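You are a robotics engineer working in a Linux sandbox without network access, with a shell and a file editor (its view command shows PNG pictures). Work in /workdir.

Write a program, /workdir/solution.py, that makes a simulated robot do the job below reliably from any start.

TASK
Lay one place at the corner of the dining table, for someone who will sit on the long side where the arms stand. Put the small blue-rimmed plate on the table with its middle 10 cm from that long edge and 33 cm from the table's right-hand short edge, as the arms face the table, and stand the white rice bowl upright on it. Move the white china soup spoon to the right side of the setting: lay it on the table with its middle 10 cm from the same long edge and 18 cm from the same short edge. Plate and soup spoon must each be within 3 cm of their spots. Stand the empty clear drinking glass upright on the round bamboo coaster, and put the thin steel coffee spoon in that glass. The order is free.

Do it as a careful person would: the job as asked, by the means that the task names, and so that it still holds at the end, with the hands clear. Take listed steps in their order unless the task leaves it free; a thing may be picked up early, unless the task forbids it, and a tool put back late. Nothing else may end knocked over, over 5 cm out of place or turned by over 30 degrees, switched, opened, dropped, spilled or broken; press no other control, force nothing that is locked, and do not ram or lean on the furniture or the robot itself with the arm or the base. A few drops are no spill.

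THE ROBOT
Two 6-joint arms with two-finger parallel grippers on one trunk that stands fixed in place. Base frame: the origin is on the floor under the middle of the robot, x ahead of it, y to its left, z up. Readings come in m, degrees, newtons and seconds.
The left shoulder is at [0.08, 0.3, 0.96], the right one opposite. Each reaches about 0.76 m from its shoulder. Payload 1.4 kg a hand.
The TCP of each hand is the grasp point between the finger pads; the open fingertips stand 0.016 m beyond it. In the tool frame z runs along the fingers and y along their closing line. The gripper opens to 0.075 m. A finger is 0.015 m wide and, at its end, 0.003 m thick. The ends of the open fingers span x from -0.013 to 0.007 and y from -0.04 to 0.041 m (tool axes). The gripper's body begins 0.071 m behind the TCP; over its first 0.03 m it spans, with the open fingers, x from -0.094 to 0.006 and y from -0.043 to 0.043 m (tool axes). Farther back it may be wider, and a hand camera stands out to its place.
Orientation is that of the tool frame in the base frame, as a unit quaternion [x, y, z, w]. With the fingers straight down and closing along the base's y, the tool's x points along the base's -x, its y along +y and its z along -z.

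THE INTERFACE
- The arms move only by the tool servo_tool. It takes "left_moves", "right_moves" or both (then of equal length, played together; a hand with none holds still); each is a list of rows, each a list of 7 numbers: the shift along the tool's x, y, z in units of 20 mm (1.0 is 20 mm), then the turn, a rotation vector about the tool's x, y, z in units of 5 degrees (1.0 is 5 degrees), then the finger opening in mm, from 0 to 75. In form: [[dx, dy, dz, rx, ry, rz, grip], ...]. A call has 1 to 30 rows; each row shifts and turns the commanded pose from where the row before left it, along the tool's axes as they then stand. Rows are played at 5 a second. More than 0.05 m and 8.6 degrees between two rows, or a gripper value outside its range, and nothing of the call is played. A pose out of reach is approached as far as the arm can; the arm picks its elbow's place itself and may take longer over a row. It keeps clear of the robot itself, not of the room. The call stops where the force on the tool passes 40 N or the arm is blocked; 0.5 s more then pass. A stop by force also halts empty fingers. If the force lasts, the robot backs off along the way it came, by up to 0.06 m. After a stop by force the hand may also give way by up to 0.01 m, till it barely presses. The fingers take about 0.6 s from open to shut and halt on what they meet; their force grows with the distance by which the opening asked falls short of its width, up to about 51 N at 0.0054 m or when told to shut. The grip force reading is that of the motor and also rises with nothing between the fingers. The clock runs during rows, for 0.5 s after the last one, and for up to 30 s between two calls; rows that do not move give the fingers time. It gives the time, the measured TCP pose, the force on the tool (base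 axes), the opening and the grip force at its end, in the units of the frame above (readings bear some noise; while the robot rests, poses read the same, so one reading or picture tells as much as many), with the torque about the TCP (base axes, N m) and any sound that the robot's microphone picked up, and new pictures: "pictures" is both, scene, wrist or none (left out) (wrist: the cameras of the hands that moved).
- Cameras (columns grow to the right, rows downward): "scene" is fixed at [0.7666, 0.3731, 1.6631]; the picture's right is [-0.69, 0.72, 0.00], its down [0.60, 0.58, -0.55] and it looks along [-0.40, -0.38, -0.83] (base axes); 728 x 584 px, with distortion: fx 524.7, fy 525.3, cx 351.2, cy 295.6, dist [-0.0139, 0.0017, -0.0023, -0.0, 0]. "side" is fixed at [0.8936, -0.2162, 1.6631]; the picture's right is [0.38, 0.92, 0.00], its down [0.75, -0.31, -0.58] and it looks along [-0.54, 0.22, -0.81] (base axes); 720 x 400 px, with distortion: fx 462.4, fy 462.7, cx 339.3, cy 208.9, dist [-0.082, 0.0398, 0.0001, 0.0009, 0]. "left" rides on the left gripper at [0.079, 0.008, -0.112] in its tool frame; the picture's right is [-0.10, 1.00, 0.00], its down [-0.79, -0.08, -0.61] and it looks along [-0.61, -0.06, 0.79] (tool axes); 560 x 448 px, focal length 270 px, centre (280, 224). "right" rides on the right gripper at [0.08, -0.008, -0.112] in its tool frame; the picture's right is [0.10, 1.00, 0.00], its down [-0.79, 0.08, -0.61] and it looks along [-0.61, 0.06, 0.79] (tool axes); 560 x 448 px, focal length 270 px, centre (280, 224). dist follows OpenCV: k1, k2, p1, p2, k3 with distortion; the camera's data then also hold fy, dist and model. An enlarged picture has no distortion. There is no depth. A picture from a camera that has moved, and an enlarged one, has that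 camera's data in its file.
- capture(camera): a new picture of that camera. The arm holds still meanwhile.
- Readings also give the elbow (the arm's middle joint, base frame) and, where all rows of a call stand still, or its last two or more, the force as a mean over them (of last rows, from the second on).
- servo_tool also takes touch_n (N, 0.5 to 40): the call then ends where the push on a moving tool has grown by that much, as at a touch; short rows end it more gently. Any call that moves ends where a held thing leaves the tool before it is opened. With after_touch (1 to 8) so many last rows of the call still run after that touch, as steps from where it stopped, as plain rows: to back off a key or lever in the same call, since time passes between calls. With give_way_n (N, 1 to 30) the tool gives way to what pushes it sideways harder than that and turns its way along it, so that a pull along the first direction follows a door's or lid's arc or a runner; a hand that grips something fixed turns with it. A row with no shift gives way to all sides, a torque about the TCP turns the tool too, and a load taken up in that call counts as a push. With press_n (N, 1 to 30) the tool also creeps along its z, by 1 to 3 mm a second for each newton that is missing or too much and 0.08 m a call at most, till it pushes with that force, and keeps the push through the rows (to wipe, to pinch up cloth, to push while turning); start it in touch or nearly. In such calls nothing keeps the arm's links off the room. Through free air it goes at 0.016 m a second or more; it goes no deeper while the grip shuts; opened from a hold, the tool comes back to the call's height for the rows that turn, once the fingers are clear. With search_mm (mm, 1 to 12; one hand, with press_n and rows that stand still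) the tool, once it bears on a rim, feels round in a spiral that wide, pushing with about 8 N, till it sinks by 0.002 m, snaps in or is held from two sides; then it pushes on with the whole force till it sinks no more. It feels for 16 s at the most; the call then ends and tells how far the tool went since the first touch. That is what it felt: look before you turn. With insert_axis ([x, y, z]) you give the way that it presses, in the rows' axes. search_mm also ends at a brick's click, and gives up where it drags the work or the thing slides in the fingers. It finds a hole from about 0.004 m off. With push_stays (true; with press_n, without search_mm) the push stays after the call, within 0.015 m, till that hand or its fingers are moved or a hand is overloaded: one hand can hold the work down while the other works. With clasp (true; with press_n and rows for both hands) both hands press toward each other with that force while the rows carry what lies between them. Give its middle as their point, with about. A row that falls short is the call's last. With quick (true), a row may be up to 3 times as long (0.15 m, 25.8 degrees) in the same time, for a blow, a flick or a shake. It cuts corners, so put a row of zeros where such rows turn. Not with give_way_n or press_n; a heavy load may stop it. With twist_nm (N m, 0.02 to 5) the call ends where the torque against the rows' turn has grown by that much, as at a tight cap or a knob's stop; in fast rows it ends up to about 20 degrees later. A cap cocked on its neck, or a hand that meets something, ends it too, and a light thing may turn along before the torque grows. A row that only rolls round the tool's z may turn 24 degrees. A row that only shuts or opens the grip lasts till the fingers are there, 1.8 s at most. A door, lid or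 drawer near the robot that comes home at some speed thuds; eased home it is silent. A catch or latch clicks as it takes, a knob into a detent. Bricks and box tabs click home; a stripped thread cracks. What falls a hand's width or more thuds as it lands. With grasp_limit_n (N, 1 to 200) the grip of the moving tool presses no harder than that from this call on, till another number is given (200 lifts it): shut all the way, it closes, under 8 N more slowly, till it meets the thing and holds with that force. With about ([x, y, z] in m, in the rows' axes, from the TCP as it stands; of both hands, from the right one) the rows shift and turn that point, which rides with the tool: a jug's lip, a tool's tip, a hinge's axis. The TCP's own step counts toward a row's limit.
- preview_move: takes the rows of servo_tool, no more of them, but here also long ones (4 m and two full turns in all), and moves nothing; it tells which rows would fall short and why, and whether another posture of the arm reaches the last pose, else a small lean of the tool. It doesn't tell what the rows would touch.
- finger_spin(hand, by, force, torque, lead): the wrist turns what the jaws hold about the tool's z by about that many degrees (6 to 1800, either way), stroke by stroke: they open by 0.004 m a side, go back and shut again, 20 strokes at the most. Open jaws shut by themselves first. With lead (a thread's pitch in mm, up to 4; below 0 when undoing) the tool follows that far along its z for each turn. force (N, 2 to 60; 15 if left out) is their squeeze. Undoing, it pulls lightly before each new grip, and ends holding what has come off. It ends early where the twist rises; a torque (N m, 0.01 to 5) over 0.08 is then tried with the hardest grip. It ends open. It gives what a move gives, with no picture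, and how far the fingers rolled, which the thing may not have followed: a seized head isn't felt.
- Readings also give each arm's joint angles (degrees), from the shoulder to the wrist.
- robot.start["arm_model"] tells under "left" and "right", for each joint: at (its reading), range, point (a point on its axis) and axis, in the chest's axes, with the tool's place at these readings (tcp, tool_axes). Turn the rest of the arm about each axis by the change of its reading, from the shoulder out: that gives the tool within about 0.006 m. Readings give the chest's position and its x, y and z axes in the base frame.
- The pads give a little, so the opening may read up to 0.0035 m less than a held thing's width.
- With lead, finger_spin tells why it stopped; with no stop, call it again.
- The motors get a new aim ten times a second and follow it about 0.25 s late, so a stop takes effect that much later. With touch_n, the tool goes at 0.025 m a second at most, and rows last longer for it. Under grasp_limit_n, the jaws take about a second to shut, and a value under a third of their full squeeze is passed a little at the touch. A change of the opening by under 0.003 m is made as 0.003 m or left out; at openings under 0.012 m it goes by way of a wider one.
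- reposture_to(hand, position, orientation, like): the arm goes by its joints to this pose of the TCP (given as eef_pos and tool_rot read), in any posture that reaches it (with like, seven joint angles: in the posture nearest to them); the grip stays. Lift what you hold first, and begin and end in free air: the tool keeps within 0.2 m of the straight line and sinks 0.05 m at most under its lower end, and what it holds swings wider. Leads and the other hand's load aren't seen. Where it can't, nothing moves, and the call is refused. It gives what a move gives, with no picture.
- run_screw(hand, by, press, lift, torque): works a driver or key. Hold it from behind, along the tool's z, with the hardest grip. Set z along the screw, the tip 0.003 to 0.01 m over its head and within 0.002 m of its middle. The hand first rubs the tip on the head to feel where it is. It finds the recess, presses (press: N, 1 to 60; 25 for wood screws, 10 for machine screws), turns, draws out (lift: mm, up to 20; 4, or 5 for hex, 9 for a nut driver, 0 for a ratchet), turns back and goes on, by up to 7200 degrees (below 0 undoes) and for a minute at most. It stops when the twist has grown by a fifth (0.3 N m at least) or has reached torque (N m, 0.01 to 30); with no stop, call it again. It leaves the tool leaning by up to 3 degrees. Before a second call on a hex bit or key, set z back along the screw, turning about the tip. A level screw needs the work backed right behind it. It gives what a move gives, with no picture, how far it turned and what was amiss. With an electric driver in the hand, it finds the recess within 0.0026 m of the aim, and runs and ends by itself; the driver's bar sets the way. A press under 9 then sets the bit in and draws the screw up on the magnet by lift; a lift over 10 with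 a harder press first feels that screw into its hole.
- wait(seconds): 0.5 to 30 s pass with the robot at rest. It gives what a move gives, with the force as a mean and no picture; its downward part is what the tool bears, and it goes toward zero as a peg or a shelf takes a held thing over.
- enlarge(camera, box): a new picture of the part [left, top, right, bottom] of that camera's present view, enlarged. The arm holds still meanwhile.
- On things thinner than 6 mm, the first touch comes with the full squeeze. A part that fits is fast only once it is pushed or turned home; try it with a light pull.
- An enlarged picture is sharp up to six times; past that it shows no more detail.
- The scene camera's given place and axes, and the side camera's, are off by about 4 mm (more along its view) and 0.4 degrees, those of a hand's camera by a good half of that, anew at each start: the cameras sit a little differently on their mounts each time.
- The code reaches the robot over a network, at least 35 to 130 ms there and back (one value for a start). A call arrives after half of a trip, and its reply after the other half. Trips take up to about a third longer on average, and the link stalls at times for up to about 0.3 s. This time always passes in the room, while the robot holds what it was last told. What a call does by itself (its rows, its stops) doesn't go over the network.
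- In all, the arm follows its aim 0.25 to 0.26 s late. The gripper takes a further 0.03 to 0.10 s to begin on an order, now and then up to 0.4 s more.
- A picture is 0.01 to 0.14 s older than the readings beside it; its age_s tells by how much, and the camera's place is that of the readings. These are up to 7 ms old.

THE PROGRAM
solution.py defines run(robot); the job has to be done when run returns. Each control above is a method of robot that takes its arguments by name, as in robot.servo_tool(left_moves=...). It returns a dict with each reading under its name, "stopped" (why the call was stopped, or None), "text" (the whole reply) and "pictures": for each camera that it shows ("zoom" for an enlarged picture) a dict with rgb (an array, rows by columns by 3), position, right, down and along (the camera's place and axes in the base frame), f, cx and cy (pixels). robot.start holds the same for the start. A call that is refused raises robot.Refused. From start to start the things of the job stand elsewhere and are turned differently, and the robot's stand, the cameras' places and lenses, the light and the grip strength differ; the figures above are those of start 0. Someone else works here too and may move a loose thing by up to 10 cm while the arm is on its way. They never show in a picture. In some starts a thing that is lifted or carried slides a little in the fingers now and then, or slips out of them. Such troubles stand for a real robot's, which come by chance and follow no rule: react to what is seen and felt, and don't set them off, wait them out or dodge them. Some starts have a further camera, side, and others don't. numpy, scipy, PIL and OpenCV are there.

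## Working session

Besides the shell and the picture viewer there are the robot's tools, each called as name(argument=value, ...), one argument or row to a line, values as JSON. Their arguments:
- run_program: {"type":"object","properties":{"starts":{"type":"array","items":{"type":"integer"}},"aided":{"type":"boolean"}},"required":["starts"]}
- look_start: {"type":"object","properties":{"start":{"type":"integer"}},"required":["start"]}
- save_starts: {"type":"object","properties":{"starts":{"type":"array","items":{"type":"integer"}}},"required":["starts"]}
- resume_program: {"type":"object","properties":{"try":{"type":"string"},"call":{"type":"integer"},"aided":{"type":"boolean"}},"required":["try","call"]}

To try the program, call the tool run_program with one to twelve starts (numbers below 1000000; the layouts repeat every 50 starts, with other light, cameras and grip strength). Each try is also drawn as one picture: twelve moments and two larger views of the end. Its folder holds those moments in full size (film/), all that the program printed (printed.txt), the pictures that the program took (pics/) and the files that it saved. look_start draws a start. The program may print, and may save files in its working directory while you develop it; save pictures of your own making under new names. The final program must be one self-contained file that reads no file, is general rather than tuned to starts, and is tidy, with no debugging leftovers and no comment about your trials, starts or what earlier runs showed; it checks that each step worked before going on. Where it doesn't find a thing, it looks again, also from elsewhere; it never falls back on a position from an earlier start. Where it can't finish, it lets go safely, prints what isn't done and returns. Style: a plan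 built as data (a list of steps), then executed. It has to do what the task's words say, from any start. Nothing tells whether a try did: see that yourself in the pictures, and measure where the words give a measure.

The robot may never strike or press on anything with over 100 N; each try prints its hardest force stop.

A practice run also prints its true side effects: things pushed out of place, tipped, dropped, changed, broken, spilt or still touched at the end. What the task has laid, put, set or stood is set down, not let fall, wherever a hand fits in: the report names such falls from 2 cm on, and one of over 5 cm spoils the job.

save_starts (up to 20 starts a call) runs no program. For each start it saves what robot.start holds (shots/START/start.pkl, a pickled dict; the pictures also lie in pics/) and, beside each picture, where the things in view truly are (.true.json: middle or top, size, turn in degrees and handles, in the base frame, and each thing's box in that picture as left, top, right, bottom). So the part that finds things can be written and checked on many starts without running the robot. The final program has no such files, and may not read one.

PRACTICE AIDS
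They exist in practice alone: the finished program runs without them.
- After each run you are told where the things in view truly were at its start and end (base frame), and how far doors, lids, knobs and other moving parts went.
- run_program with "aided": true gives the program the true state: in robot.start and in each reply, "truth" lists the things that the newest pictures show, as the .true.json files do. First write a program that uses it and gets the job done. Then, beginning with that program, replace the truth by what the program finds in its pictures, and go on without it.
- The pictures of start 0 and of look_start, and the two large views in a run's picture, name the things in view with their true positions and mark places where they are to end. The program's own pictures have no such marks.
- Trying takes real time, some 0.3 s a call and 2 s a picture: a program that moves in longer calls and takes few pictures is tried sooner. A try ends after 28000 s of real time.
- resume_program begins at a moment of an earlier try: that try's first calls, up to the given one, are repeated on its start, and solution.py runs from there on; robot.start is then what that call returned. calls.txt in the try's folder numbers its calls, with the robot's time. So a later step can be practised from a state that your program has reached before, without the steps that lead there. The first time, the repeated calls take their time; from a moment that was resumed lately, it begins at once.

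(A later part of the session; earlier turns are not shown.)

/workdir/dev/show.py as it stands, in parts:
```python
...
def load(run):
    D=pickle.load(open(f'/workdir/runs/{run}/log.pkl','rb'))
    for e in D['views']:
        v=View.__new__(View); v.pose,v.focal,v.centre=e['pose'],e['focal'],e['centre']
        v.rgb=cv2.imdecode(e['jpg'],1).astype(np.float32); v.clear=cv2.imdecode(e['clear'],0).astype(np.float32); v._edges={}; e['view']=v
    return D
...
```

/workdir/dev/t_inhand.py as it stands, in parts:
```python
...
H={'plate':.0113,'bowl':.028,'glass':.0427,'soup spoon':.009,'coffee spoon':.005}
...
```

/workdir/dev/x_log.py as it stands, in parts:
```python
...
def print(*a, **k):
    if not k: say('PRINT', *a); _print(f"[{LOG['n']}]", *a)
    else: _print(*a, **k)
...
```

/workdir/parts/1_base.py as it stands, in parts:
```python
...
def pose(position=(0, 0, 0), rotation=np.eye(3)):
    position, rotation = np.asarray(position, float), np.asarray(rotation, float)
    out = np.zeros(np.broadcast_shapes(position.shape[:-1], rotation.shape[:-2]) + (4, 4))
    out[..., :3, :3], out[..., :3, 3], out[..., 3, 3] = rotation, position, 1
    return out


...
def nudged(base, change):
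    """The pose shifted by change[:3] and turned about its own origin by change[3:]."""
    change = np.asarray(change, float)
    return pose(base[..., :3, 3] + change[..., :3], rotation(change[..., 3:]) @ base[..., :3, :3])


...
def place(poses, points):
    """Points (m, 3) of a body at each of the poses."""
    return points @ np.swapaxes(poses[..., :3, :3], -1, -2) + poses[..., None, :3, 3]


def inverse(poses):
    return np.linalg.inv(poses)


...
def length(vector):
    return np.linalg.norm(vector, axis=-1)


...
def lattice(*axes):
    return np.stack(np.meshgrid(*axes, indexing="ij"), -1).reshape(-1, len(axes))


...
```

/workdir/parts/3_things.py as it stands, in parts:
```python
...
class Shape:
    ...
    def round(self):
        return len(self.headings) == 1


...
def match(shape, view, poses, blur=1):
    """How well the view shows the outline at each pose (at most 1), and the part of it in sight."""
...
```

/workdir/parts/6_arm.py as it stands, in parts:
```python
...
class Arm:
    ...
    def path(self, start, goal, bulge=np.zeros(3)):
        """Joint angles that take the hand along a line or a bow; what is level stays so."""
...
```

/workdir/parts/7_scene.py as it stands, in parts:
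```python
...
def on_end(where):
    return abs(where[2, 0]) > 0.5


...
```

```bash
cd /workdir && cat parts/9_job.py dev/x_log.py; ls -la runs/016_start27 runs/017_start27 runs/018_start27 | head -50; ls -lt parts dev | head -30; head -30 solution.py
```

```text
# ---------------------------------------------------------------------------------------------
# Handling the things
# ---------------------------------------------------------------------------------------------

# Where the hands look from (x, y, azimuth, tilt): at first, and if that has not been enough.
LOOKOUTS = [{"left": [(0.03, 0.6, -10, 20), (0.06, 0.48, -35, 50)], "right": [(0.03, 0.1, 10, 20), (0.06, 0.24, 35, 50)]},
            {"left": [(0.1, 0.68, 0, 35), (0, 0.46, -30, 25)], "right": [(0.1, 0.06, 10, 35), (0, 0.26, 30, 25)]}]
EMPTY = 0.0005
MOST_TRIES = 7


def travel(arm, goal, obstacles, pace=BRISK):
    for leg in route(arm, goal, obstacles):
        arm.follow(leg[1:], pace)


def park(scene, arm):
    """Takes the open hand up and out of the cameras' way."""
    outward = 22 if arm.side == "left" else -22
    goal = pose(arm.base + turn("z", outward) @ [0.27, 0, 0.1], aimed(outward, 20))
    if length((arm.hand - goal)[:3, 3]) < 0.02:
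        return
    rises = shifted(arm.hand, np.outer(np.arange(0.13 - arm.hand[2, 3], 0.005, -0.01), UP))
    rises = [rise for rise in rises if arm.margin(rise) > 0]
    if rises:
        arm.go(rises[0], STEADY)
    arm.opening = FULLY_OPEN
    travel(arm, goal, np.vstack([scene.obstacles(), ANYTHING]))


def look_from_above(scene, arm, lookouts):
    views = []
    for x, y, azimuth, tilt in lookouts:
        travel(arm, pose([x, y, 0.19], aimed(azimuth, tilt)), np.vstack([scene.obstacles(), ANYTHING]))
        views.append(arm.look())
    park(scene, arm)
    return views


def survey(scene):
    """Sees whether all things are where they should be, and seeks those that are not."""
    views = scene.zoom()
    for name, where in list(scene.things.items()):
        if not on_end(where) and not scene.confirm(name, views):
            scene.forget(name)
    from_hands = []
    for lookouts in LOOKOUTS:
        if len(scene.things) < len(SHAPES):
            from_hands += [view for arm in scene.arms for view in look_from_above(scene, arm, lookouts[arm.side])]
            scene.seek_missing(scene.zoom() + from_hands)


def check_hold(arm):
    if arm.width < GRIPS[arm.load.name].widths[0]:
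        raise Trouble(f"the {arm.load.name} has slipped from the hand")


def take(scene, move):
    arm, name, grips = move.arm, move.name, GRIPS[move.name]
    grip, way_out = grips.hands[move.grip], grips.exits[move.grip]
    scene.tries.update([name, (name, arm.side, move.grip)])
    arm.grip(grips.opening)
    travel(arm, move.source @ shifted(grip, way_out), scene.obstacles())
    if not scene.confirm(name, [arm.look()] + scene.zoom(surroundings(move.source, 0.1))):
        raise Trouble(f"the {name} is no longer in its place")
    source = pose(scene.things[name][:3, 3], (move.source if SHAPES[name].round else scene.things[name])[:3, :3])
    arm.load = Load(name, move.grip, grip, source)
    near = source @ shifted(grip, 0.6 * way_out)
    arm.go(near)
    arm.settle(near)
    if not scene.shows(name, [arm.look()]) and not scene.shows(name, scene.zoom(surroundings(source, 0.1))):
        raise Trouble(f"the {name} is no longer in its place")
    arm.go(shifted(source @ grip, -grips.press * UP))
    arm.grip(0, grasp_limit_n=grips.squeeze)
    if not grips.widths[0] <= arm.width <= grips.widths[1]:
        raise Trouble(f"the fingers have not closed on the {name} as they should")
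    scene.forget(name)
    arm.load.weight = grips.weight
    above = shifted(source @ grip, HOVER * UP)
    arm.go(above)
    arm.settle(above, 0.004)
    check_hold(arm)


def let_go(arm):
    """Opens the hand and backs it away from the thing."""
    grips, load = GRIPS[arm.load.name], arm.load
    arm.relax()
    arm.grip(grips.opening)
    arm.load = None
    arm.go(shifted(arm.hand, (arm.hand @ inverse(load.hand))[:3, :3] @ grips.exits[load.grip]))


def set_down(scene, arm, target):
    """Lowers the thing until it sinks no more, and lets it go."""
    arm.go(shifted(target @ arm.load.hand, -0.002 * UP))
    for _ in range(6):
        if arm.press(0.01) < 0.0055:
            break
    if not on_end(target):
        scene.things[arm.load.name] = target
    let_go(arm)


def put(scene, arm, target, drop):
    above = shifted(target @ arm.load.hand, drop * UP)
    travel(arm, above, scene.obstacles(), STEADY)
    check_hold(arm)
    arm.look()
    scene.notice_moves(scene.zoom())
    arm.settle(above)
    check_hold(arm)
    set_down(scene, arm, target)


def free_hand(scene, arm):
    """Puts what the hand still carries on a free place, and parks the hand."""
    load = arm.load
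    if load and load.weight and arm.width > EMPTY:
        places = spare_places(scene, load.name, load.origin)
        put(scene, arm, places.poses[put_costs(scene, arm, load.name, places)[:, load.grip].argmin()], places.drop)
    elif load:
        let_go(arm)
    park(scene, arm)


# ---------------------------------------------------------------------------------------------
# The plan
# ---------------------------------------------------------------------------------------------

@dataclass
class Lay:
    """Lay the thing on the table with its middle at the spot, pointing away from the edge."""
    name: str
    spot: tuple
    support = None

    def __str__(self):
        return f"lay the {self.name} {100 * self.spot[0]:.0f} cm and {100 * self.spot[1]:.0f} cm from the edges"

    def places(self, scene):
        headings = np.arange(-180, 180, 6)
        costs = np.zeros(len(headings)) if SHAPES[self.name].round else np.abs(headings) / 60
        return Places(turned_about(pose([*self.spot, 0]), headings), costs)

    def holds(self, scene):
        return apart(scene.things[self.name], pose([*self.spot, 0])) < 0.018


@dataclass
class Stand:
    """Stand the thing upright in the middle of the support."""
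    name: str
    support: str

    def __str__(self):
        return f"stand the {self.name} on the {self.support}"

    def places(self, scene):
        middle = pose([*scene.things[self.support][:2, 3], SHAPES[self.support].floor])
        return Places(turned_about(middle, np.arange(0, 360, 6)), np.zeros(60), self.support)

    def holds(self, scene):
        return apart(scene.things[self.name], scene.things[self.support]) < 0.013


@dataclass
class Insert:
    """Put the spoon into the support, its bowl down and its handle leaning away from the hand."""
    name: str
    support: str

    def __str__(self):
        return f"put the {self.name} in the {self.support}"

    def places(self, scene):
        headings, leans = lattice(np.arange(0, 360, 6), [-12, -6, 0, 6, 12]).T
        tips = np.c_[-0.04 * np.sin(np.radians(leans)), np.zeros(len(leans)), np.full(len(leans), GLASS_FLOOR)]
        poses = turned_about(pose(scene.things[self.support][:3, 3]), headings) \
            @ pose(tips, turn("y", 90 + leans) @ turn("x", 180)) @ pose([-0.075, 0, -0.003])
        return Places(poses, (12 - leans) / 20, self.support, GLASS_RIM - GLASS_FLOOR + 0.02)

    def holds(self, scene):
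        return on_end(scene.things[self.name])


PLAN = [
    Stand("glass", "coaster"),
    Insert("coffee spoon", "glass"),
    Lay("soup spoon", (0.10, 0.18)),
    Lay("plate", (0.10, 0.33)),
    Stand("bowl", "plate"),
]


def in_view(scene, step):
    return all(name in scene.things for name in (step.name, step.support) if name)


def open_steps(scene):
    return [step for step in PLAN if not (in_view(scene, step) and step.holds(scene))]


def next_move(scene):
    """The move for the first open step that can be done, else one that makes room for a step."""
    steps = open_steps(scene)
    ready = [step for step in steps if in_view(scene, step) and scene.tries[step.name] < MOST_TRIES
             and step.support not in [other.name for other in steps]]
    moves = (planner(scene, step.name, step.places(scene)) for planner in (plan_move, clear_the_way) for step in ready)
    return next(filter(None, moves), None)


def run(robot):
    scene = Scene(robot)
    for rounds_left in range(25, -3, -1):
        try:
            for arm in scene.arms:
                free_hand(scene, arm)
            survey(scene)
            move = next_move(scene) if rounds_left > 0 else None
            if move is None:
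                break
            take(scene, move)
            put(scene, move.arm, move.target, move.places.drop)
        except (Trouble, robot.Refused) as trouble:
            print(trouble)
    print("\n".join(f"Not done: {step}" for step in open_steps(scene)) or "The place is laid.")


# ---- development logging (not part of the final program)
import pickle, sys, time, traceback
np.set_printoptions(precision=1, suppress=True, linewidth=220)
NAMES = {'plate':'small plate','bowl':'child rice bowl','coaster':'bamboo coaster','glass':'juice glass','soup spoon':'china spoon','coffee spoon':'coffee spoon'}
LOG = dict(views=[], sends=[], truth={}, n=0, t=0, corner=None, scene=None)
OUT = open('log.txt', 'w'); _print = print
def say(*a): _print(f"[{LOG['n']:3d} {LOG['t']:5.1f}]", *a, file=OUT, flush=True)
def callers(): return '<'.join([f.name for f in traceback.extract_stack()[::-1] if f.name not in ('callers', 'send', 'play', 'follow', 'call', '_send', '_init', 'wrapped', '_look', '_zoom', '_follow', '_confirm', '_find', '_take', '<lambda>', '<listcomp>')][:3])
class Spy:
    def __init__(s, robot): s._r = robot; s.start = robot.start; s.Refused = robot.Refused; s.take(robot.start)
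    def take(s, r):
        LOG['t'] = r.get('t', LOG['t']); LOG['last'] = r
        th = r.get('truth') or []
        if isinstance(th, dict): th = th.get('things', [])
        for t in th:
            if t['name'] == 'garlic clove': continue
            if t['name'] == 'tea cup': t = dict(t, name=f"tea cup {round(t['yaw'] / 40)}")
            old = LOG['truth'].get(t['name']); LOG['truth'][t['name']] = dict(t, n=LOG['n'])
            held = [NAMES[a.load.name] for a in LOG['scene'].arms if a.load] if LOG['scene'] else []
            if old and t['name'] not in held and 'centre' in t and length(np.array(t['centre']) - old['centre']) > .004: say('MOVED', t['name'], f"since {old['n']}", (np.array(t['centre']) - old['centre']) * 1e3, 'yaw', old['yaw'], t['yaw'], 'tilt', t['tilt'])
        if r.get('stopped'): say('STOPPED', r['stopped'])
    def __getattr__(s, k):
        def call(**a):
            LOG['n'] += 1; r = getattr(s._r, k)(**a); s.take(r); return r
        return call
def true(name):
    t = LOG['truth'].get(NAMES[name])
    if not t or LOG['corner'] is None: return ''
    return f"true@{t['n']} {(np.array(t['centre']) - [*LOG['corner'], .76]) * 1e3} yaw {t['yaw']} tilt {t['tilt']} foot {(t['foot_top_z'][0]-.76)*1e3:.0f}"
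def keep(tag, views):
    sc = LOG['scene']
    for v in views:
        LOG['views'].append(dict(tag=tag, n=LOG['n'], jpg=cv2.imencode('.png', v.rgb.astype(np.uint8))[1], pose=v.pose, focal=v.focal, centre=v.centre, clear=cv2.imencode('.png', v.clear.astype(np.uint8))[1],
            things=dict(sc.things) if sc else {}, truth=dict(LOG['truth']), hands={a.side: (a.hand, a.load and (a.load.name, a.load.hand), a.width) for a in sc.arms} if sc else {}))
def wrap(cls, name, after):
    f = getattr(cls, name) if cls else globals()[name]
    def wrapped(*a, **k):
        r = f(*a, **k); after(r, *a, **k); return r
    if cls: setattr(cls, name, wrapped)
    else: globals()[name] = wrapped
def _corner(r, *a):
    t = LOG['truth'].get('bamboo coaster'); LOG['corner'] = np.round(np.array(t['centre'][:2]) - [.24, .36], 2) if t else r; say('corner', r * 1e3, LOG['corner'] * 1e3)
wrap(None, 'find_corner', _corner)
wrap(Scene, '__init__', lambda r, s, *a: LOG.update(scene=s))
def _follow(r, a, path, pace):
    miss = difference(a.hand_at(path[-1]), a.hand); f = LOG['last']
    LOG['sends'].append(dict(side=a.side, who=callers(), aim=a.aim, q=a.angles, lead=a.lead, sag=a.sag, droop=a.droop(a.angles), load=a.load and a.load.name, weight=a.load and a.load.weight, goal=path[-1], n=LOG['n']))
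    say(a.side[0], callers(), 'at', a.hand[:3, 3] * 1e3, 'miss', miss[:3] * 1e3, np.degrees(miss[3:]), f'w {a.width*1e3:.1f}', 'F', f[a.side + '_ft_force'], *[f[k] for k in f if 'sound' in k or 'heard' in k])
wrap(Arm, 'follow', _follow)
wrap(Arm, 'grip', lambda r, a, o, **k: say(a.side[0], 'grip', o, f'w {a.width*1e3:.1f}', 'N', LOG['last'][a.side + '_gripper_force'], 'at', a.hand[:3, 3] * 1e3))
def _reg(r, *a): LOG['reg'] = r
wrap(None, 'register', _reg)
def _look(v, a):
    c, C, n = LOG['reg']; say(a.side[0], 'look', n, 'change', c[:3] * 1e3, np.degrees(c[3:]), 'sd', np.sqrt(np.diag(C))[:3] * 1e3); keep('look ' + callers(), [v])
wrap(Arm, 'look', _look)
wrap(Scene, 'zoom', lambda r, s, *a: keep('zoom ' + callers(), r))
def _refine(r, shape, views, start, *a): LOG['refined'] = r
wrap(None, 'refine', _refine)
def _confirm(ok, s, n, views):
    w = LOG['refined']; say('   confirm', callers(), n, 'OK' if ok else 'NO', w[:3, 3] * 1e3, f'{heading(w[:3, 0]):.0f}', np.round([np.ravel(match(SHAPES[n], v, w[None])) for v in views], 2).tolist(), true(n))
wrap(Scene, 'confirm', _confirm); wrap(Scene, 'shows', _confirm)
def _find(w, s, n, views):
    if w is None: say('   find', n, None, true(n))
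    else: say('   find', n, w[:3, 3] * 1e3, f'{heading(w[:3, 0]):.0f}', np.round(evidence(SHAPES[n], views, w), 2).tolist(), true(n))
wrap(Scene, 'find', _find)
wrap(None, 'leaning_match', lambda r, *a: say('   leaning', f'{r[0]:.2f}', f'heading {heading(-r[1][:3, 2]):.0f} tilt {np.degrees(np.arcsin(r[1][2, 2])):.0f}', true('coffee spoon')))
def print(*a, **k):
    if not k: say('PRINT', *a); _print(f"[{LOG['n']}]", *a)
    else: _print(*a, **k)
def _plan(m, s, name, pl):
    if m: say('PLAN', name, m.arm.side, f'cost {m.cost:.1f}', 'direct' if m.places is pl else 'RELAY', 'q', np.degrees(m.arm.angles_for(m.source @ GRIPS[name].hands[m.grip])), '->', np.degrees(m.arm.angles_for(m.target @ GRIPS[name].hands[m.grip])))
    else: say('PLAN', name, None)
wrap(None, 'plan_move', _plan)
_take = take
def take(scene, move):
    if move.name == 'coffee spoon' and not LOG.get('empty') and EMPTY_LOOKS:
        LOG['empty'] = 1; V = [v for a in scene.arms for v in look_from_above(scene, a, LOOKOUTS[0][a.side])]; scene.find_in_glass(scene.zoom() + V)
    _take(scene, move)
EMPTY_LOOKS = False
wrap(Arm, 'press', lambda r, a, d: say('   sank', f'{r*1e3:.1f}'))
_run = run
def run(robot):
    try: _run(Spy(robot))
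    finally: pickle.dump({k: LOG[k] for k in ('views', 'sends', 'corner')}, open('log.pkl', 'wb'))
runs/016_start27:
total 1560
drwxr-xr-x  3 agent agent    4096 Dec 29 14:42 .
drwxr-xr-x 48 agent agent    4096 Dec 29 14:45 ..
-rw-r--r--  1 agent agent     887 Jan  1  1970 calls.txt
drwxr-xr-x  2 agent agent    4096 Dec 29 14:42 film
-rw-r--r--  1 agent agent 1572073 Jan  1  1970 film.png
-rw-r--r--  1 agent agent    1068 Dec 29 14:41 printed.txt
-rw-r--r--  1 agent agent     665 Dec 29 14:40 solution.py

runs/017_start27:
total 1400
drwxr-xr-x  3 agent agent    4096 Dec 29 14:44 .
drwxr-xr-x 48 agent agent    4096 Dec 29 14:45 ..
-rw-r--r--  1 agent agent     866 Jan  1  1970 calls.txt
drwxr-xr-x  2 agent agent    4096 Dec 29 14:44 film
-rw-r--r--  1 agent agent 1408361 Jan  1  1970 film.png
-rw-r--r--  1 agent agent    1062 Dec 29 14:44 printed.txt
-rw-r--r--  1 agent agent     555 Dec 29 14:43 solution.py

runs/018_start27:
total 1068
drwxr-xr-x  3 agent agent    4096 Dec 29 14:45 .
drwxr-xr-x 48 agent agent    4096 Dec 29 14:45 ..
-rw-r--r--  1 agent agent     656 Jan  1  1970 calls.txt
drwxr-xr-x  2 agent agent    4096 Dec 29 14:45 film
-rw-r--r--  1 agent agent 1067993 Jan  1  1970 film.png
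-rw-r--r--  1 agent agent     434 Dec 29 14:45 printed.txt
-rw-r--r--  1 agent agent     641 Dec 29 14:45 solution.py
dev:
total 400
-rw-r--r-- 1 agent agent   1343 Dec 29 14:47 t_inhand.py
-rw-r--r-- 1 agent agent  60895 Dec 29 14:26 core.py
-rw-r--r-- 1 agent agent   2383 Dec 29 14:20 t_plan.py
-rw-r--r-- 1 agent agent   3232 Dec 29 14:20 t_stress.py
-rw-r--r-- 1 agent agent    861 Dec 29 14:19 t_init.py
-rw-r--r-- 1 agent agent   2858 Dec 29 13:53 a_beam.py
-rw-r--r-- 1 agent agent    992 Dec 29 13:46 x_prev.py
-rw-r--r-- 1 agent agent   5980 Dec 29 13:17 x_log.py
-rw-r--r-- 1 agent agent   2037 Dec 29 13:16 t_lean.py
-rwxr-xr-x 1 agent agent    246 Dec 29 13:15 lg.sh
-rw-r--r-- 1 agent agent  64735 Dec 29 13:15 sol_009.py
-rw-r--r-- 1 agent agent   1894 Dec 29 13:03 rep.py
-rw-r--r-- 1 agent agent    311 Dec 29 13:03 ed.py
-rw-r--r-- 1 agent agent   1247 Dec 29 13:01 t_look.py
-rw-r--r-- 1 agent agent   1210 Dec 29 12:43 fitplate.py
-rw-r--r-- 1 agent agent   1516 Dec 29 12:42 show.py
-rw-r--r-- 1 agent agent    770 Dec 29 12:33 x_run1.py
-rw-r--r-- 1 agent agent   2574 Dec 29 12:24 a_cal2.py
-rw-r--r-- 1 agent agent 135350 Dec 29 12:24 cal.pkl
-rw-r--r-- 1 agent agent   1236 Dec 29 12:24 a_cal.py
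-rw-r--r-- 1 agent agent    544 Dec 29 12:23 a_fric2.py
-rw-r--r-- 1 agent agent   1175 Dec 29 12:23 a_fric.py
-rw-r--r-- 1 agent agent   3760 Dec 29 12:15 x_gather.py
-rw-r--r-- 1 agent agent   1005 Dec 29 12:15 t_mount.py
-rw-r--r-- 1 agent agent    936 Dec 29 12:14 fingeredge.py
-rw-r--r-- 1 agent agent    720 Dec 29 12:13 t_ik.py
-rw-r--r-- 1 agent agent   1577 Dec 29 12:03 t_find.py
-rw-r--r-- 1 agent agent   2790 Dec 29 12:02 fitspoon.py
import numpy as np
from scipy.spatial.transform import Rotation as R
def show(r):
    g=[t for t in r['truth'] if t['name']=='juice glass'][0]
    M=R.from_quat(r['right_tool_rot']).as_matrix()
    print(round(r['t'],1),np.round((np.array(g['centre'])-r['right_eef_pos'])@M*1e3),'z',g['centre'][2],'tilt',g['tilt'],'yaw',g['yaw'],'w',r['right_gripper_width'],r['right_gripper_force'],r['stopped'])
    return M
def run(robot):
    M=show(robot.start)
    M=show(robot.servo_tool(right_moves=[[*(np.array([0,0,.03])@M/.02),0,0,0,0]]*3))
    for k in range(5): M=show(robot.servo_tool(right_moves=[[*(np.array([0,0.01,0])@M/.02),0,0,0,0]]*3))
```

```bash
cd /workdir && for r in 016 017 018; do echo == $r; cat runs/${r}_start27/printed.txt | cut -c1-200; done; cat dev/t_inhand.py; cat /tmp/t4.py /tmp/t5.py; cat dev/rep.py dev/build.py dev/show.py
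```

```text
== 016
42.0 [27. -6.  4.] z 0.806 tilt 5 yaw -64.0 w 0.0686 24.4 None
43.0 [28. -6.  4.] z 0.814 tilt 5 yaw -64.0 w 0.0686 24.5 None
44.0 [28. -6.  4.] z 0.822 tilt 5 yaw -64.0 w 0.0686 24.3 None
45.0 [27. -6.  5.] z 0.828 tilt 5 yaw -64.0 w 0.0686 25.0 None
46.0 [27. -6.  4.] z 0.837 tilt 5 yaw -64.0 w 0.0686 24.9 None
47.1 [28. -6.  4.] z 0.841 tilt 5 yaw -64.0 w 0.0686 24.6 None
48.1 [27. -6.  4.] z 0.848 tilt 5 yaw -64.0 w 0.0686 24.4 None
49.1 [27. -7.  3.] z 0.854 tilt 5 yaw -64.0 w 0.0686 24.5 None
50.1 [27. -7.  4.] z 0.86 tilt 5 yaw -64.0 w 0.0686 24.6 None
51.2 [27. -7.  4.] z 0.866 tilt 5 yaw -64.0 w 0.0686 24.9 None
52.2 [27. -6.  4.] z 0.873 tilt 5 yaw -64.0 w 0.0686 24.6 None
53.2 [27. -7.  4.] z 0.88 tilt 5 yaw -64.0 w 0.0686 23.9 None
54.2 [27. -7.  4.] z 0.887 tilt 5 yaw -64.0 w 0.0686 24.6 None
55.2 [27. -7.  4.] z 0.894 tilt 5 yaw -64.0 w 0.0686 24.3 None
56.3 [27. -7.  4.] z 0.905 tilt 4 yaw -64.0 w 0.0686 24.7 None
57.3 [27. -8.  4.] z 0.913 tilt 4 yaw -64.0 w 0.0686 24.6 None
58.3 [26. -7.  4.] z 0.92 tilt 4 yaw -64.0 w 0.0686 24.4 None
== 017
39.0 [-4. -1.  2.] z 0.803 tilt 0 yaw -62.0 w 0.068 24.3 None
39.9 [-4. -0.  2.] z 0.803 tilt 0 yaw -62.0 w 0.068 24.0 None
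40.7 [-4. -1.  2.] z 0.803 tilt 0 yaw -62.0 w 0.068 24.4 None
41.5 [-4. -1.  2.] z 0.803 tilt 1 yaw -62.0 w 0.068 23.8 None
42.3 [-3.  0.  2.] z 0.803 tilt 1 yaw -62.0 w 0.068 24.0 None
43.1 [-4. -1.  2.] z 0.805 tilt 2 yaw -62.0 w 0.068 23.4 None
44.0 [-3. -1.  2.] z 0.809 tilt 2 yaw -62.0 w 0.068 23.9 None
44.8 [-3. -1.  2.] z 0.813 tilt 2 yaw -62.0 w 0.068 23.7 None
45.6 [-3. -1.  2.] z 0.816 tilt 2 yaw -62.0 w 0.068 23.8 None
47.0 [18. -2.  6.] z 0.803 tilt 1 yaw -61.0 w 0.0688 22.1 None
47.8 [17. -2.  6.] z 0.807 tilt 1 yaw -61.0 w 0.0688 21.8 None
48.6 [17. -2.  6.] z 0.811 tilt 1 yaw -61.0 w 0.0688 21.9 None
49.5 [17. -3.  6.] z 0.815 tilt 1 yaw -61.0 w 0.0688 21.7 None
50.3 [18. -3.  6.] z 0.819 tilt 1 yaw -61.0 w 0.0688 21.5 None
51.1 [18. -3.  6.] z 0.823 tilt 1 yaw -61.0 w 0.0688 21.9 None
51.9 [18. -4.  6.] z 0.827 tilt 1 yaw -61.0 w 0.0688 22.2 None
52.8 [18. -3.  7.] z 0.831 tilt 1 yaw -61.0 w 0.0688 21.8 None
== 018
39.0 [-4. -1.  2.] z 0.803 tilt 0 yaw -62.0 w 0.068 24.3 None
40.2 [-3. -1.  2.] z 0.876 tilt 2 yaw -62.0 w 0.068 24.0 None
41.5 [-3. -3.  2.] z 0.881 tilt 2 yaw -62.0 w 0.068 24.2 None
42.7 [-4. -3.  1.] z 0.884 tilt 1 yaw -61.0 w 0.068 24.5 None
43.9 [-4. -3.  2.] z 0.884 tilt 1 yaw -61.0 w 0.068 24.0 None
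45.1 [-4. -4.  2.] z 0.885 tilt 1 yaw -61.0 w 0.068 24.2 None
46.4 [-5. -4.  2.] z 0.885 tilt 1 yaw -61.0 w 0.068 24.4 None
import sys,glob,time; sys.path.insert(0,'/workdir/dev')
from show import *
np.set_printoptions(precision=2,suppress=True,linewidth=200)
N={'plate':'small plate','bowl':'child rice bowl','coaster':'bamboo coaster','glass':'juice glass','soup spoon':'china spoon','coffee spoon':'coffee spoon'}
H={'plate':.0113,'bowl':.028,'glass':.0427,'soup spoon':.009,'coffee spoon':.005}
def cases(pats):
    for pat in pats:
        for run in sorted(glob.glob(f'/workdir/runs/{pat}*')):
            run=run.split('/')[-1]; D=load(run); c=np.r_[D['corner'],.76]; V=D['views']
            for i,e in enumerate(V):
                if not(e['tag'].startswith('look') and ('put' in e['tag'] or 'check_hold' in e['tag'])): continue
                zs=[z for z in V[i+1:i+3] if z['tag'].startswith('zoom')]
                for side,(T,ld,w) in e['hands'].items():
                    if ld and zs: yield run,e['n'],ld[0],T,ld[1],[e['view']]+[z['view'] for z in zs],np.array(zs[-1]['truth'][N[ld[0]]]['centre'])-c
if __name__=='__main__':
    out=list(cases(sys.argv[1:]))if 0 else None
    keep=[]
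    for run,n,name,T,g,views,true in cases(sys.argv[1:]):
        for v in views: v.rgb=v.rgb.astype(np.uint8); v.clear=v.clear.astype(np.uint8)
        keep.append((run,n,name,T,g,views,true))
    pickle.dump(keep,open('/tmp/inhand.pkl','wb')); print(len(keep))
import sys; sys.path.insert(0,'/workdir/dev')
from t_inhand import *
K=pickle.load(open('/tmp/inhand.pkl','rb')); R={}
def fit(shape,views,T,g,wide):
    r=np.arange(-2,3); around=lattice(r,r,r,[0],8*r,[0]); gi=inverse(g)
    def vary(changes): return lambda at,step: nudged(at@g,np.c_[changes[:,:3]@T[:3,:3].T,changes[:,3:]@T[:3,:3].T]*step)@gi
    start=T@gi
    if wide: start=best_fit(shape,views,start,vary(lattice(np.arange(-14,15),[-1,0,1],np.arange(-3,4),[0],20*r,[0])),(0.003,))
    return best_fit(shape,views,start,vary(around),(0.002,0.001))
for run,n,name,T,g,views,true in K:
    import copy; views=[copy.copy(v) for v in views]
    for v in views: v.rgb=v.rgb.astype(np.float32); v.clear=v.clear.astype(np.float32); v._edges={}
    sh=SHAPES[name]; t0=time.time(); row=[]
    for wide in(0,1):
        w=fit(sh,views,T,g,wide); err=(place(w,H[name]*UP[None])[0]-true)*1e3
        row+=[length(err),*[match(sh,v,w[None])[0][0] for v in views]]
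    nom=length(place(T@inverse(g),H[name]*UP[None])[0]-true)*1e3
    key=name+('^' if on_end(T@inverse(g)) else '')
    R.setdefault(key,[]).append([nom]+row+[time.time()-t0])
    if row[4]>7 or nom>7: print(run,n,key,f'nom {nom:.0f}',np.array(row))
for k,r in R.items(): r=np.array(r); print(k,len(r),'med',np.median(r,0),'\n   min',r.min(0))
import sys,copy; sys.path.insert(0,'/workdir/dev')
from t_inhand import *
from dataclasses import replace
K=pickle.load(open('/tmp/inhand.pkl','rb')); R={}
cs=SHAPES['coffee spoon']
VAR={'coffee spoon':{'w':cs,'g3':replace(cs,outline=[replace(s,channel='grey',sign=0) for s in cs.outline],contrast=3.),'g8':replace(cs,outline=[replace(s,channel='grey',sign=0) for s in cs.outline],contrast=8.)}}
def scan(shape,views,T,g):
    dx=np.arange(-45,46,3)*1e-3; ry=np.radians(np.arange(-12,13,2)) if not shape.round else np.radians([-4,0,4])
    ch=lattice(dx,[-.003,-.0015,0,.0015,.003],[-.002,0,.002,.004],[0],ry,[0])
    poses=T@nudged(pose(),ch)@inverse(g)
    S=np.array([match(shape,v,poses,2 if k==0 else 1)[0] for k,v in enumerate(views)])
    return ch,poses,S
for run,n,name,T,g,views,true in K:
    if name not in('glass','coffee spoon') or (name=='coffee spoon' and not on_end(T@inverse(g))): continue
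    views=[copy.copy(v) for v in views]
    for v in views: v.rgb=v.rgb.astype(np.float32); v.clear=v.clear.astype(np.float32); v._edges={}
    for key,sh in VAR.get(name,{'':SHAPES[name]}).items():
        ch,poses,S=scan(sh,views,T,g); err=length(place(poses,H[name]*UP[None])[:,0]-true)*1e3
        for use,nm in(([0,1,2],'all'),([1,2],'fixed')):
            s=S[use].sum(0); good=s[err<6].max(); bad=s[err>12].max()
            R.setdefault((name,key,nm),[]).append((good,bad,good-bad))
for k,r in R.items(): r=np.array(r); print(k,'good',np.percentile(r[:,0],[0,10,50]),'bad',np.percentile(r[:,1],[50,90,100]),'diff',np.sort(r[:,2])[[0,1,2,3,5,8,15]])
"""compact report: python dev/rep.py RUN..."""
import sys,glob,re; sys.path.insert(0,'/workdir/dev')
import pickle
from core import *
np.set_printoptions(precision=0,suppress=True,linewidth=200)
N={'plate':'small plate','bowl':'child rice bowl','coaster':'bamboo coaster','glass':'juice glass','soup spoon':'china spoon','coffee spoon':'coffee spoon'}
H={'plate':.0113,'bowl':.028,'glass':.0427,'soup spoon':.009,'coffee spoon':.005}
def f(v): return '('+' '.join(f'{x:.0f}' for x in v)+')'
def report(run):
    D=pickle.load(open(run+'/log.pkl','rb')); c=np.r_[D['corner'],.76]; out=[]
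    puts=[e for e in D['views'] if e['tag'].startswith('zoom') and 'put' in e['tag']]
    for e in {e['n']:e for e in puts}.values():
        for side,(T,ld,w) in e['hands'].items():
            if not ld: continue
            t=e['truth'][N[ld[0]]]; pred=place(T@inverse(ld[1]),H[ld[0]]*UP[None])[0]; d=np.array(t['centre'])-c-pred
            fw=unit(np.r_[(pred-T[:3,3])[:2] if ld[0]!='coffee spoon' else T[:2,2],0]); B=np.array([fw,np.cross(UP,fw),UP])
            sd=[s for s in D['sends'] if s['n']>e['n'] and s['n']<e['n']+12 and s['who'].startswith('press')]
            nxt=[o for o in D['views'] if o['n']>e['n']+3 and 'survey' in o['tag']]
            end=np.array(nxt[0]['truth'][N[ld[0]]]['centre'])-c-pred if nxt else np.zeros(3)
            tilt=np.degrees(np.arccos((T@inverse(ld[1]))[2,2]))
            out.append(f"{ld[0][:2]} {side[0]} w{w*1e3:.0f} in{f(B@d*1e3)} t{t['tilt']} n{len(sd)} end{f((B@end*1e3)[:2])}")
    print(run.split('/')[-1],' | '.join(out))
    for l in open(run+'/log.txt'):
        if re.search('PRINT|STOPPED|MOVED (?!tea|garlic)| NO |None',l) and 'notice' not in l and 'laid' not in l: print('     ',re.sub(' +',' ',l.strip())[:170])
for a in sys.argv[1:]:
    for run in sorted(glob.glob(f'/workdir/runs/{a}*'),key=lambda r:int(r.split('start')[-1])): report(run)
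import glob,sys
src=''.join(open(f).read() for f in sorted(glob.glob('/workdir/parts/[0-9]*.py')))
open('/workdir/dev/core.py','w').write(src)
if len(sys.argv)>1:
    extra=''.join(open(f).read() for f in sys.argv[1:] if f!='final')
    open('/workdir/solution.py','w').write(src+extra)
import sys,pickle; sys.path.insert(0,'/workdir/dev')
import lib
from core import *
def load(run):
    D=pickle.load(open(f'/workdir/runs/{run}/log.pkl','rb'))
    for e in D['views']:
        v=View.__new__(View); v.pose,v.focal,v.centre=e['pose'],e['focal'],e['centre']
        v.rgb=cv2.imdecode(e['jpg'],1).astype(np.float32); v.clear=cv2.imdecode(e['clear'],0).astype(np.float32); v._edges={}; e['view']=v
    return D
def draw(im,v,name,where,col,k=1):
    sh=SHAPES[name]
    if sh.faces_camera: where=where@pose(rotation=turn('z',heading(place(inverse(where),v.pose[None,:3,3])[0])))
    for st in sh.outline:
        for p in v.pixels(place(where,st.points))[::2]: cv2.circle(im,tuple(np.clip((p+.5)*k-.5,-9e3,9e3).round().astype(int).tolist()),1,col,-1)
def overlay(e,w=560):
    v=e['view']; k=w/v.rgb.shape[1]; im=cv2.resize(v.rgb,None,fx=k,fy=k,interpolation=cv2.INTER_AREA).astype(np.uint8)
    for n,where in e['things'].items(): draw(im,v,n,where,(0,255,0),k)
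    for h,(T,ld,w) in e['hands'].items():
        if ld: draw(im,v,ld[0],T@inverse(ld[1]),(255,0,0),k)
    cv2.putText(im,f"{e['n']} {e['tag'][:14]}",(5,18),0,.55,(255,255,0),2)
    return im
if __name__=='__main__':
    D=load(sys.argv[1]); f=sys.argv[2].split(',')
    E=[e for e in D['views'] if any((x.isdigit() and int(x)==e['n']) or (not x.isdigit() and e['tag'].startswith(x)) for x in f)]
    lib.save('g.png',lib.grid([overlay(e,int(sys.argv[4]) if len(sys.argv)>4 else 560) for e in E],int(sys.argv[3]) if len(sys.argv)>3 else 3))
```

```bash
cd /workdir && ls -la /tmp/inhand.pkl && cat > /tmp/t6.py <<'EOF'
import sys,copy; sys.path.insert(0,'/workdir/dev')
from t_inhand import *
K=pickle.load(open('/tmp/inhand.pkl','rb')); R={}
rng=np.random.default_rng(0)
def slide(name,views,T,g):
    shape=SHAPES[name]
    shifts=np.arange(-15,16)*0.003 if not on_end(T@inverse(g)) else np.arange(-1,2)*0.003
    turns=np.radians([-4,0,4] if shape.round else np.arange(-15,16,1.5))
    ch=lattice(shifts,[-.003,-.0015,0,.0015,.003],[-.002,0,.002,.004],[0],turns,[0])
    poses=T@nudged(pose(),ch)@inverse(g)
    S=sum(match(shape,v,poses,2 if k==0 else 1)[0] for k,v in enumerate(views))
    slight=(np.abs(ch[:,0])<0.007)&(np.abs(ch[:,4])<np.radians(4.6))
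    i=S.argmax()
    return S[i]-S[slight].max(),S[i],poses[i],ch[i]
for run,n,name,T,g,views,true in K:
    views=[copy.copy(v) for v in views]
    for v in views: v.rgb=v.rgb.astype(np.float32); v.clear=v.clear.astype(np.float32); v._edges={}
    key=name+('^' if on_end(T@inverse(g)) else '')
    err=lambda w: length(place(w,H[name]*UP[None])[0]-true)*1e3
    t0=time.time(); m,s,w,ch=slide(name,views,T,g); dt=time.time()-t0
    nom=err(T@inverse(g))
    if m>0.03 or nom>7: print(run,n,key,f'nom {nom:.0f} margin {m:.2f} score {s:.2f} err {err(w):.0f}',ch[:3]*1e3,np.degrees(ch[4]).round())
    if key.endswith('^'): fake=[0,0,0,0,np.radians(rng.choice([-1,1])*rng.uniform(8,13)),0]
    else: fake=[rng.choice([-1,1])*rng.uniform(.012,.035),0,0,0,0,0]
    m2,s2,w2,_=slide(name,views,T,g@nudged(pose(),fake))
    R.setdefault(key,[]).append((s,m2,err(w2),dt))
for k,r in R.items():
    r=np.array(r); print(k,len(r),'score',np.percentile(r[:,0],[0,10,50]),'margin when slid',np.sort(r[:,1])[[0,1,2,3,5,len(r)//2]],'err',np.sort(r[:,2])[[len(r)//2,-3,-2,-1]],'t',r[:,3].mean().round(2))
EOF
python /tmp/t6.py
```

```text
-rw-r--r-- 1 agent agent 646093189 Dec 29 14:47 /tmp/inhand.pkl
009_start4 122 plate nom 4 margin 0.11 score 1.64 err 1 [-9.  -1.5  0. ] 4.0
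009_start6 65 coffee spoon^ nom 2 margin 0.03 score 0.32 err 3 [-3.  0.  4.] 6.0
009_start6 122 plate nom 5 margin 0.03 score 1.52 err 1 [-9.  0.  0.] 4.0
009_start7 179 bowl nom 7 margin 0.00 score 1.53 err 3 [-6.   1.5  2. ] 0.0
010_start20 33 glass nom 9 margin 0.05 score 1.00 err 2 [9. 0. 4.] 0.0
015_start23 133 plate nom 5 margin 0.09 score 1.34 err 1 [ 9.  -1.5 -2. ] -4.0
015_start27 31 glass nom 32 margin 0.30 score 0.94 err 2 [30. -3. -2.] 4.0
015_start27 35 glass nom 31 margin 0.63 score 1.05 err 3 [33. -3.  2.] 4.0
015_start27 59 glass nom 8 margin 0.03 score 0.63 err 9 [12.  0. -2.] -4.0
015_start29 79 coffee spoon^ nom 9 margin 0.10 score 1.00 err 7 [0. 0. 4.] -6.0
glass 33 score [0.58 0.71 0.92] margin when slid [0.02 0.09 0.11 0.11 0.12 0.25] err [3.   4.35 4.92 6.66] t 0.08
coffee spoon^ 30 score [0.29 0.34 0.62] margin when slid [0.   0.   0.   0.04 0.11 0.29] err [ 4.3   7.56 15.53 19.84] t 0.08
soup spoon 29 score [0.82 1.08 1.37] margin when slid [0.03 0.05 0.19 0.29 0.44 0.81] err [1.66 2.24 2.6  3.93] t 0.27
plate 42 score [1.04 1.31 1.44] margin when slid [0.   0.2  0.25 0.4  0.5  0.86] err [1.79 3.17 3.44 4.75] t 0.14
bowl 28 score [1.21 1.28 1.42] margin when slid [0.42 0.5  0.67 0.72 0.89 1.1 ] err [2.21 4.03 4.31 4.32] t 0.08
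coffee spoon 6 score [0.72 0.89 1.11] margin when slid [0.11 0.3  0.35 0.45 0.82 0.45] err [1.99 1.99 3.41 3.87] t 0.33
```

```bash
cd /workdir && cat > /tmp/t7.py <<'EOF'
import re,glob,numpy as np,ast
R={}
for f in sorted(glob.glob('/workdir/runs/0*/log.txt')):
    if f.split('/')[-2][:3] not in('008','009','010','015'): continue
    for l in open(f):
        m=re.search(r'find (.*?) \[(.*?)\] (-?\d+) (\[.*?\]) true@(\d+) \[(.*?)\]',l)
        if not m: continue
        p=np.array(m[2].split(),float); t=np.array(m[6].split(),float); e=np.linalg.norm((p-t)[:2]); s=np.array(ast.literal_eval(m[4]))
        R.setdefault(m[1],[]).append((e,np.mean(s[:2]),np.mean(s),len(s),f.split('/')[-2],l[:5],s))
for k,r in R.items():
    good=[x for x in r if x[0]<8]; print(k,len(good),'top2 min',np.sort([x[1] for x in good])[:4].round(2),'mean min',np.sort([x[2] for x in good])[:4].round(2), 'n',sorted(set(x[3] for x in good)))
    for x in r:
        if x[0]>=8: print('   BAD',round(x[0]),x[4:])
EOF
python /tmp/t7.py
```

```text
plate 36 top2 min [0.61 0.78 0.78 0.78] mean min [0.49 0.66 0.67 0.68] n [5, 6]
bowl 36 top2 min [0.81 0.87 0.88 0.88] mean min [0.78 0.79 0.8  0.8 ] n [5, 6]
coaster 35 top2 min [0.54 0.6  0.61 0.69] mean min [0.38 0.48 0.52 0.57] n [5, 6]
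glass 38 top2 min [0.6  0.6  0.62 0.62] mean min [0.48 0.49 0.5  0.52] n [4, 5, 6]
soup spoon 36 top2 min [0.92 0.94 0.94 0.96] mean min [0.84 0.86 0.87 0.88] n [4, 5, 6]
coffee spoon 39 top2 min [0.69 0.82 0.89 0.91] mean min [0.69 0.73 0.73 0.76] n [2, 4, 5, 6]
   BAD 194 ('010_start20', '[ 35 ', array([0.64, 0.63]))
   BAD 50 ('015_start30', '[ 97 ', array([ 0.78,  0.51,  0.21,  0.01,  0.01, -0.09]))
   BAD 50 ('015_start30', '[132 ', array([ 0.78,  0.53,  0.23,  0.01, -0.  , -0.08]))
   BAD 50 ('015_start30', '[167 ', array([ 0.78,  0.49,  0.23,  0.01,  0.  , -0.09]))
```

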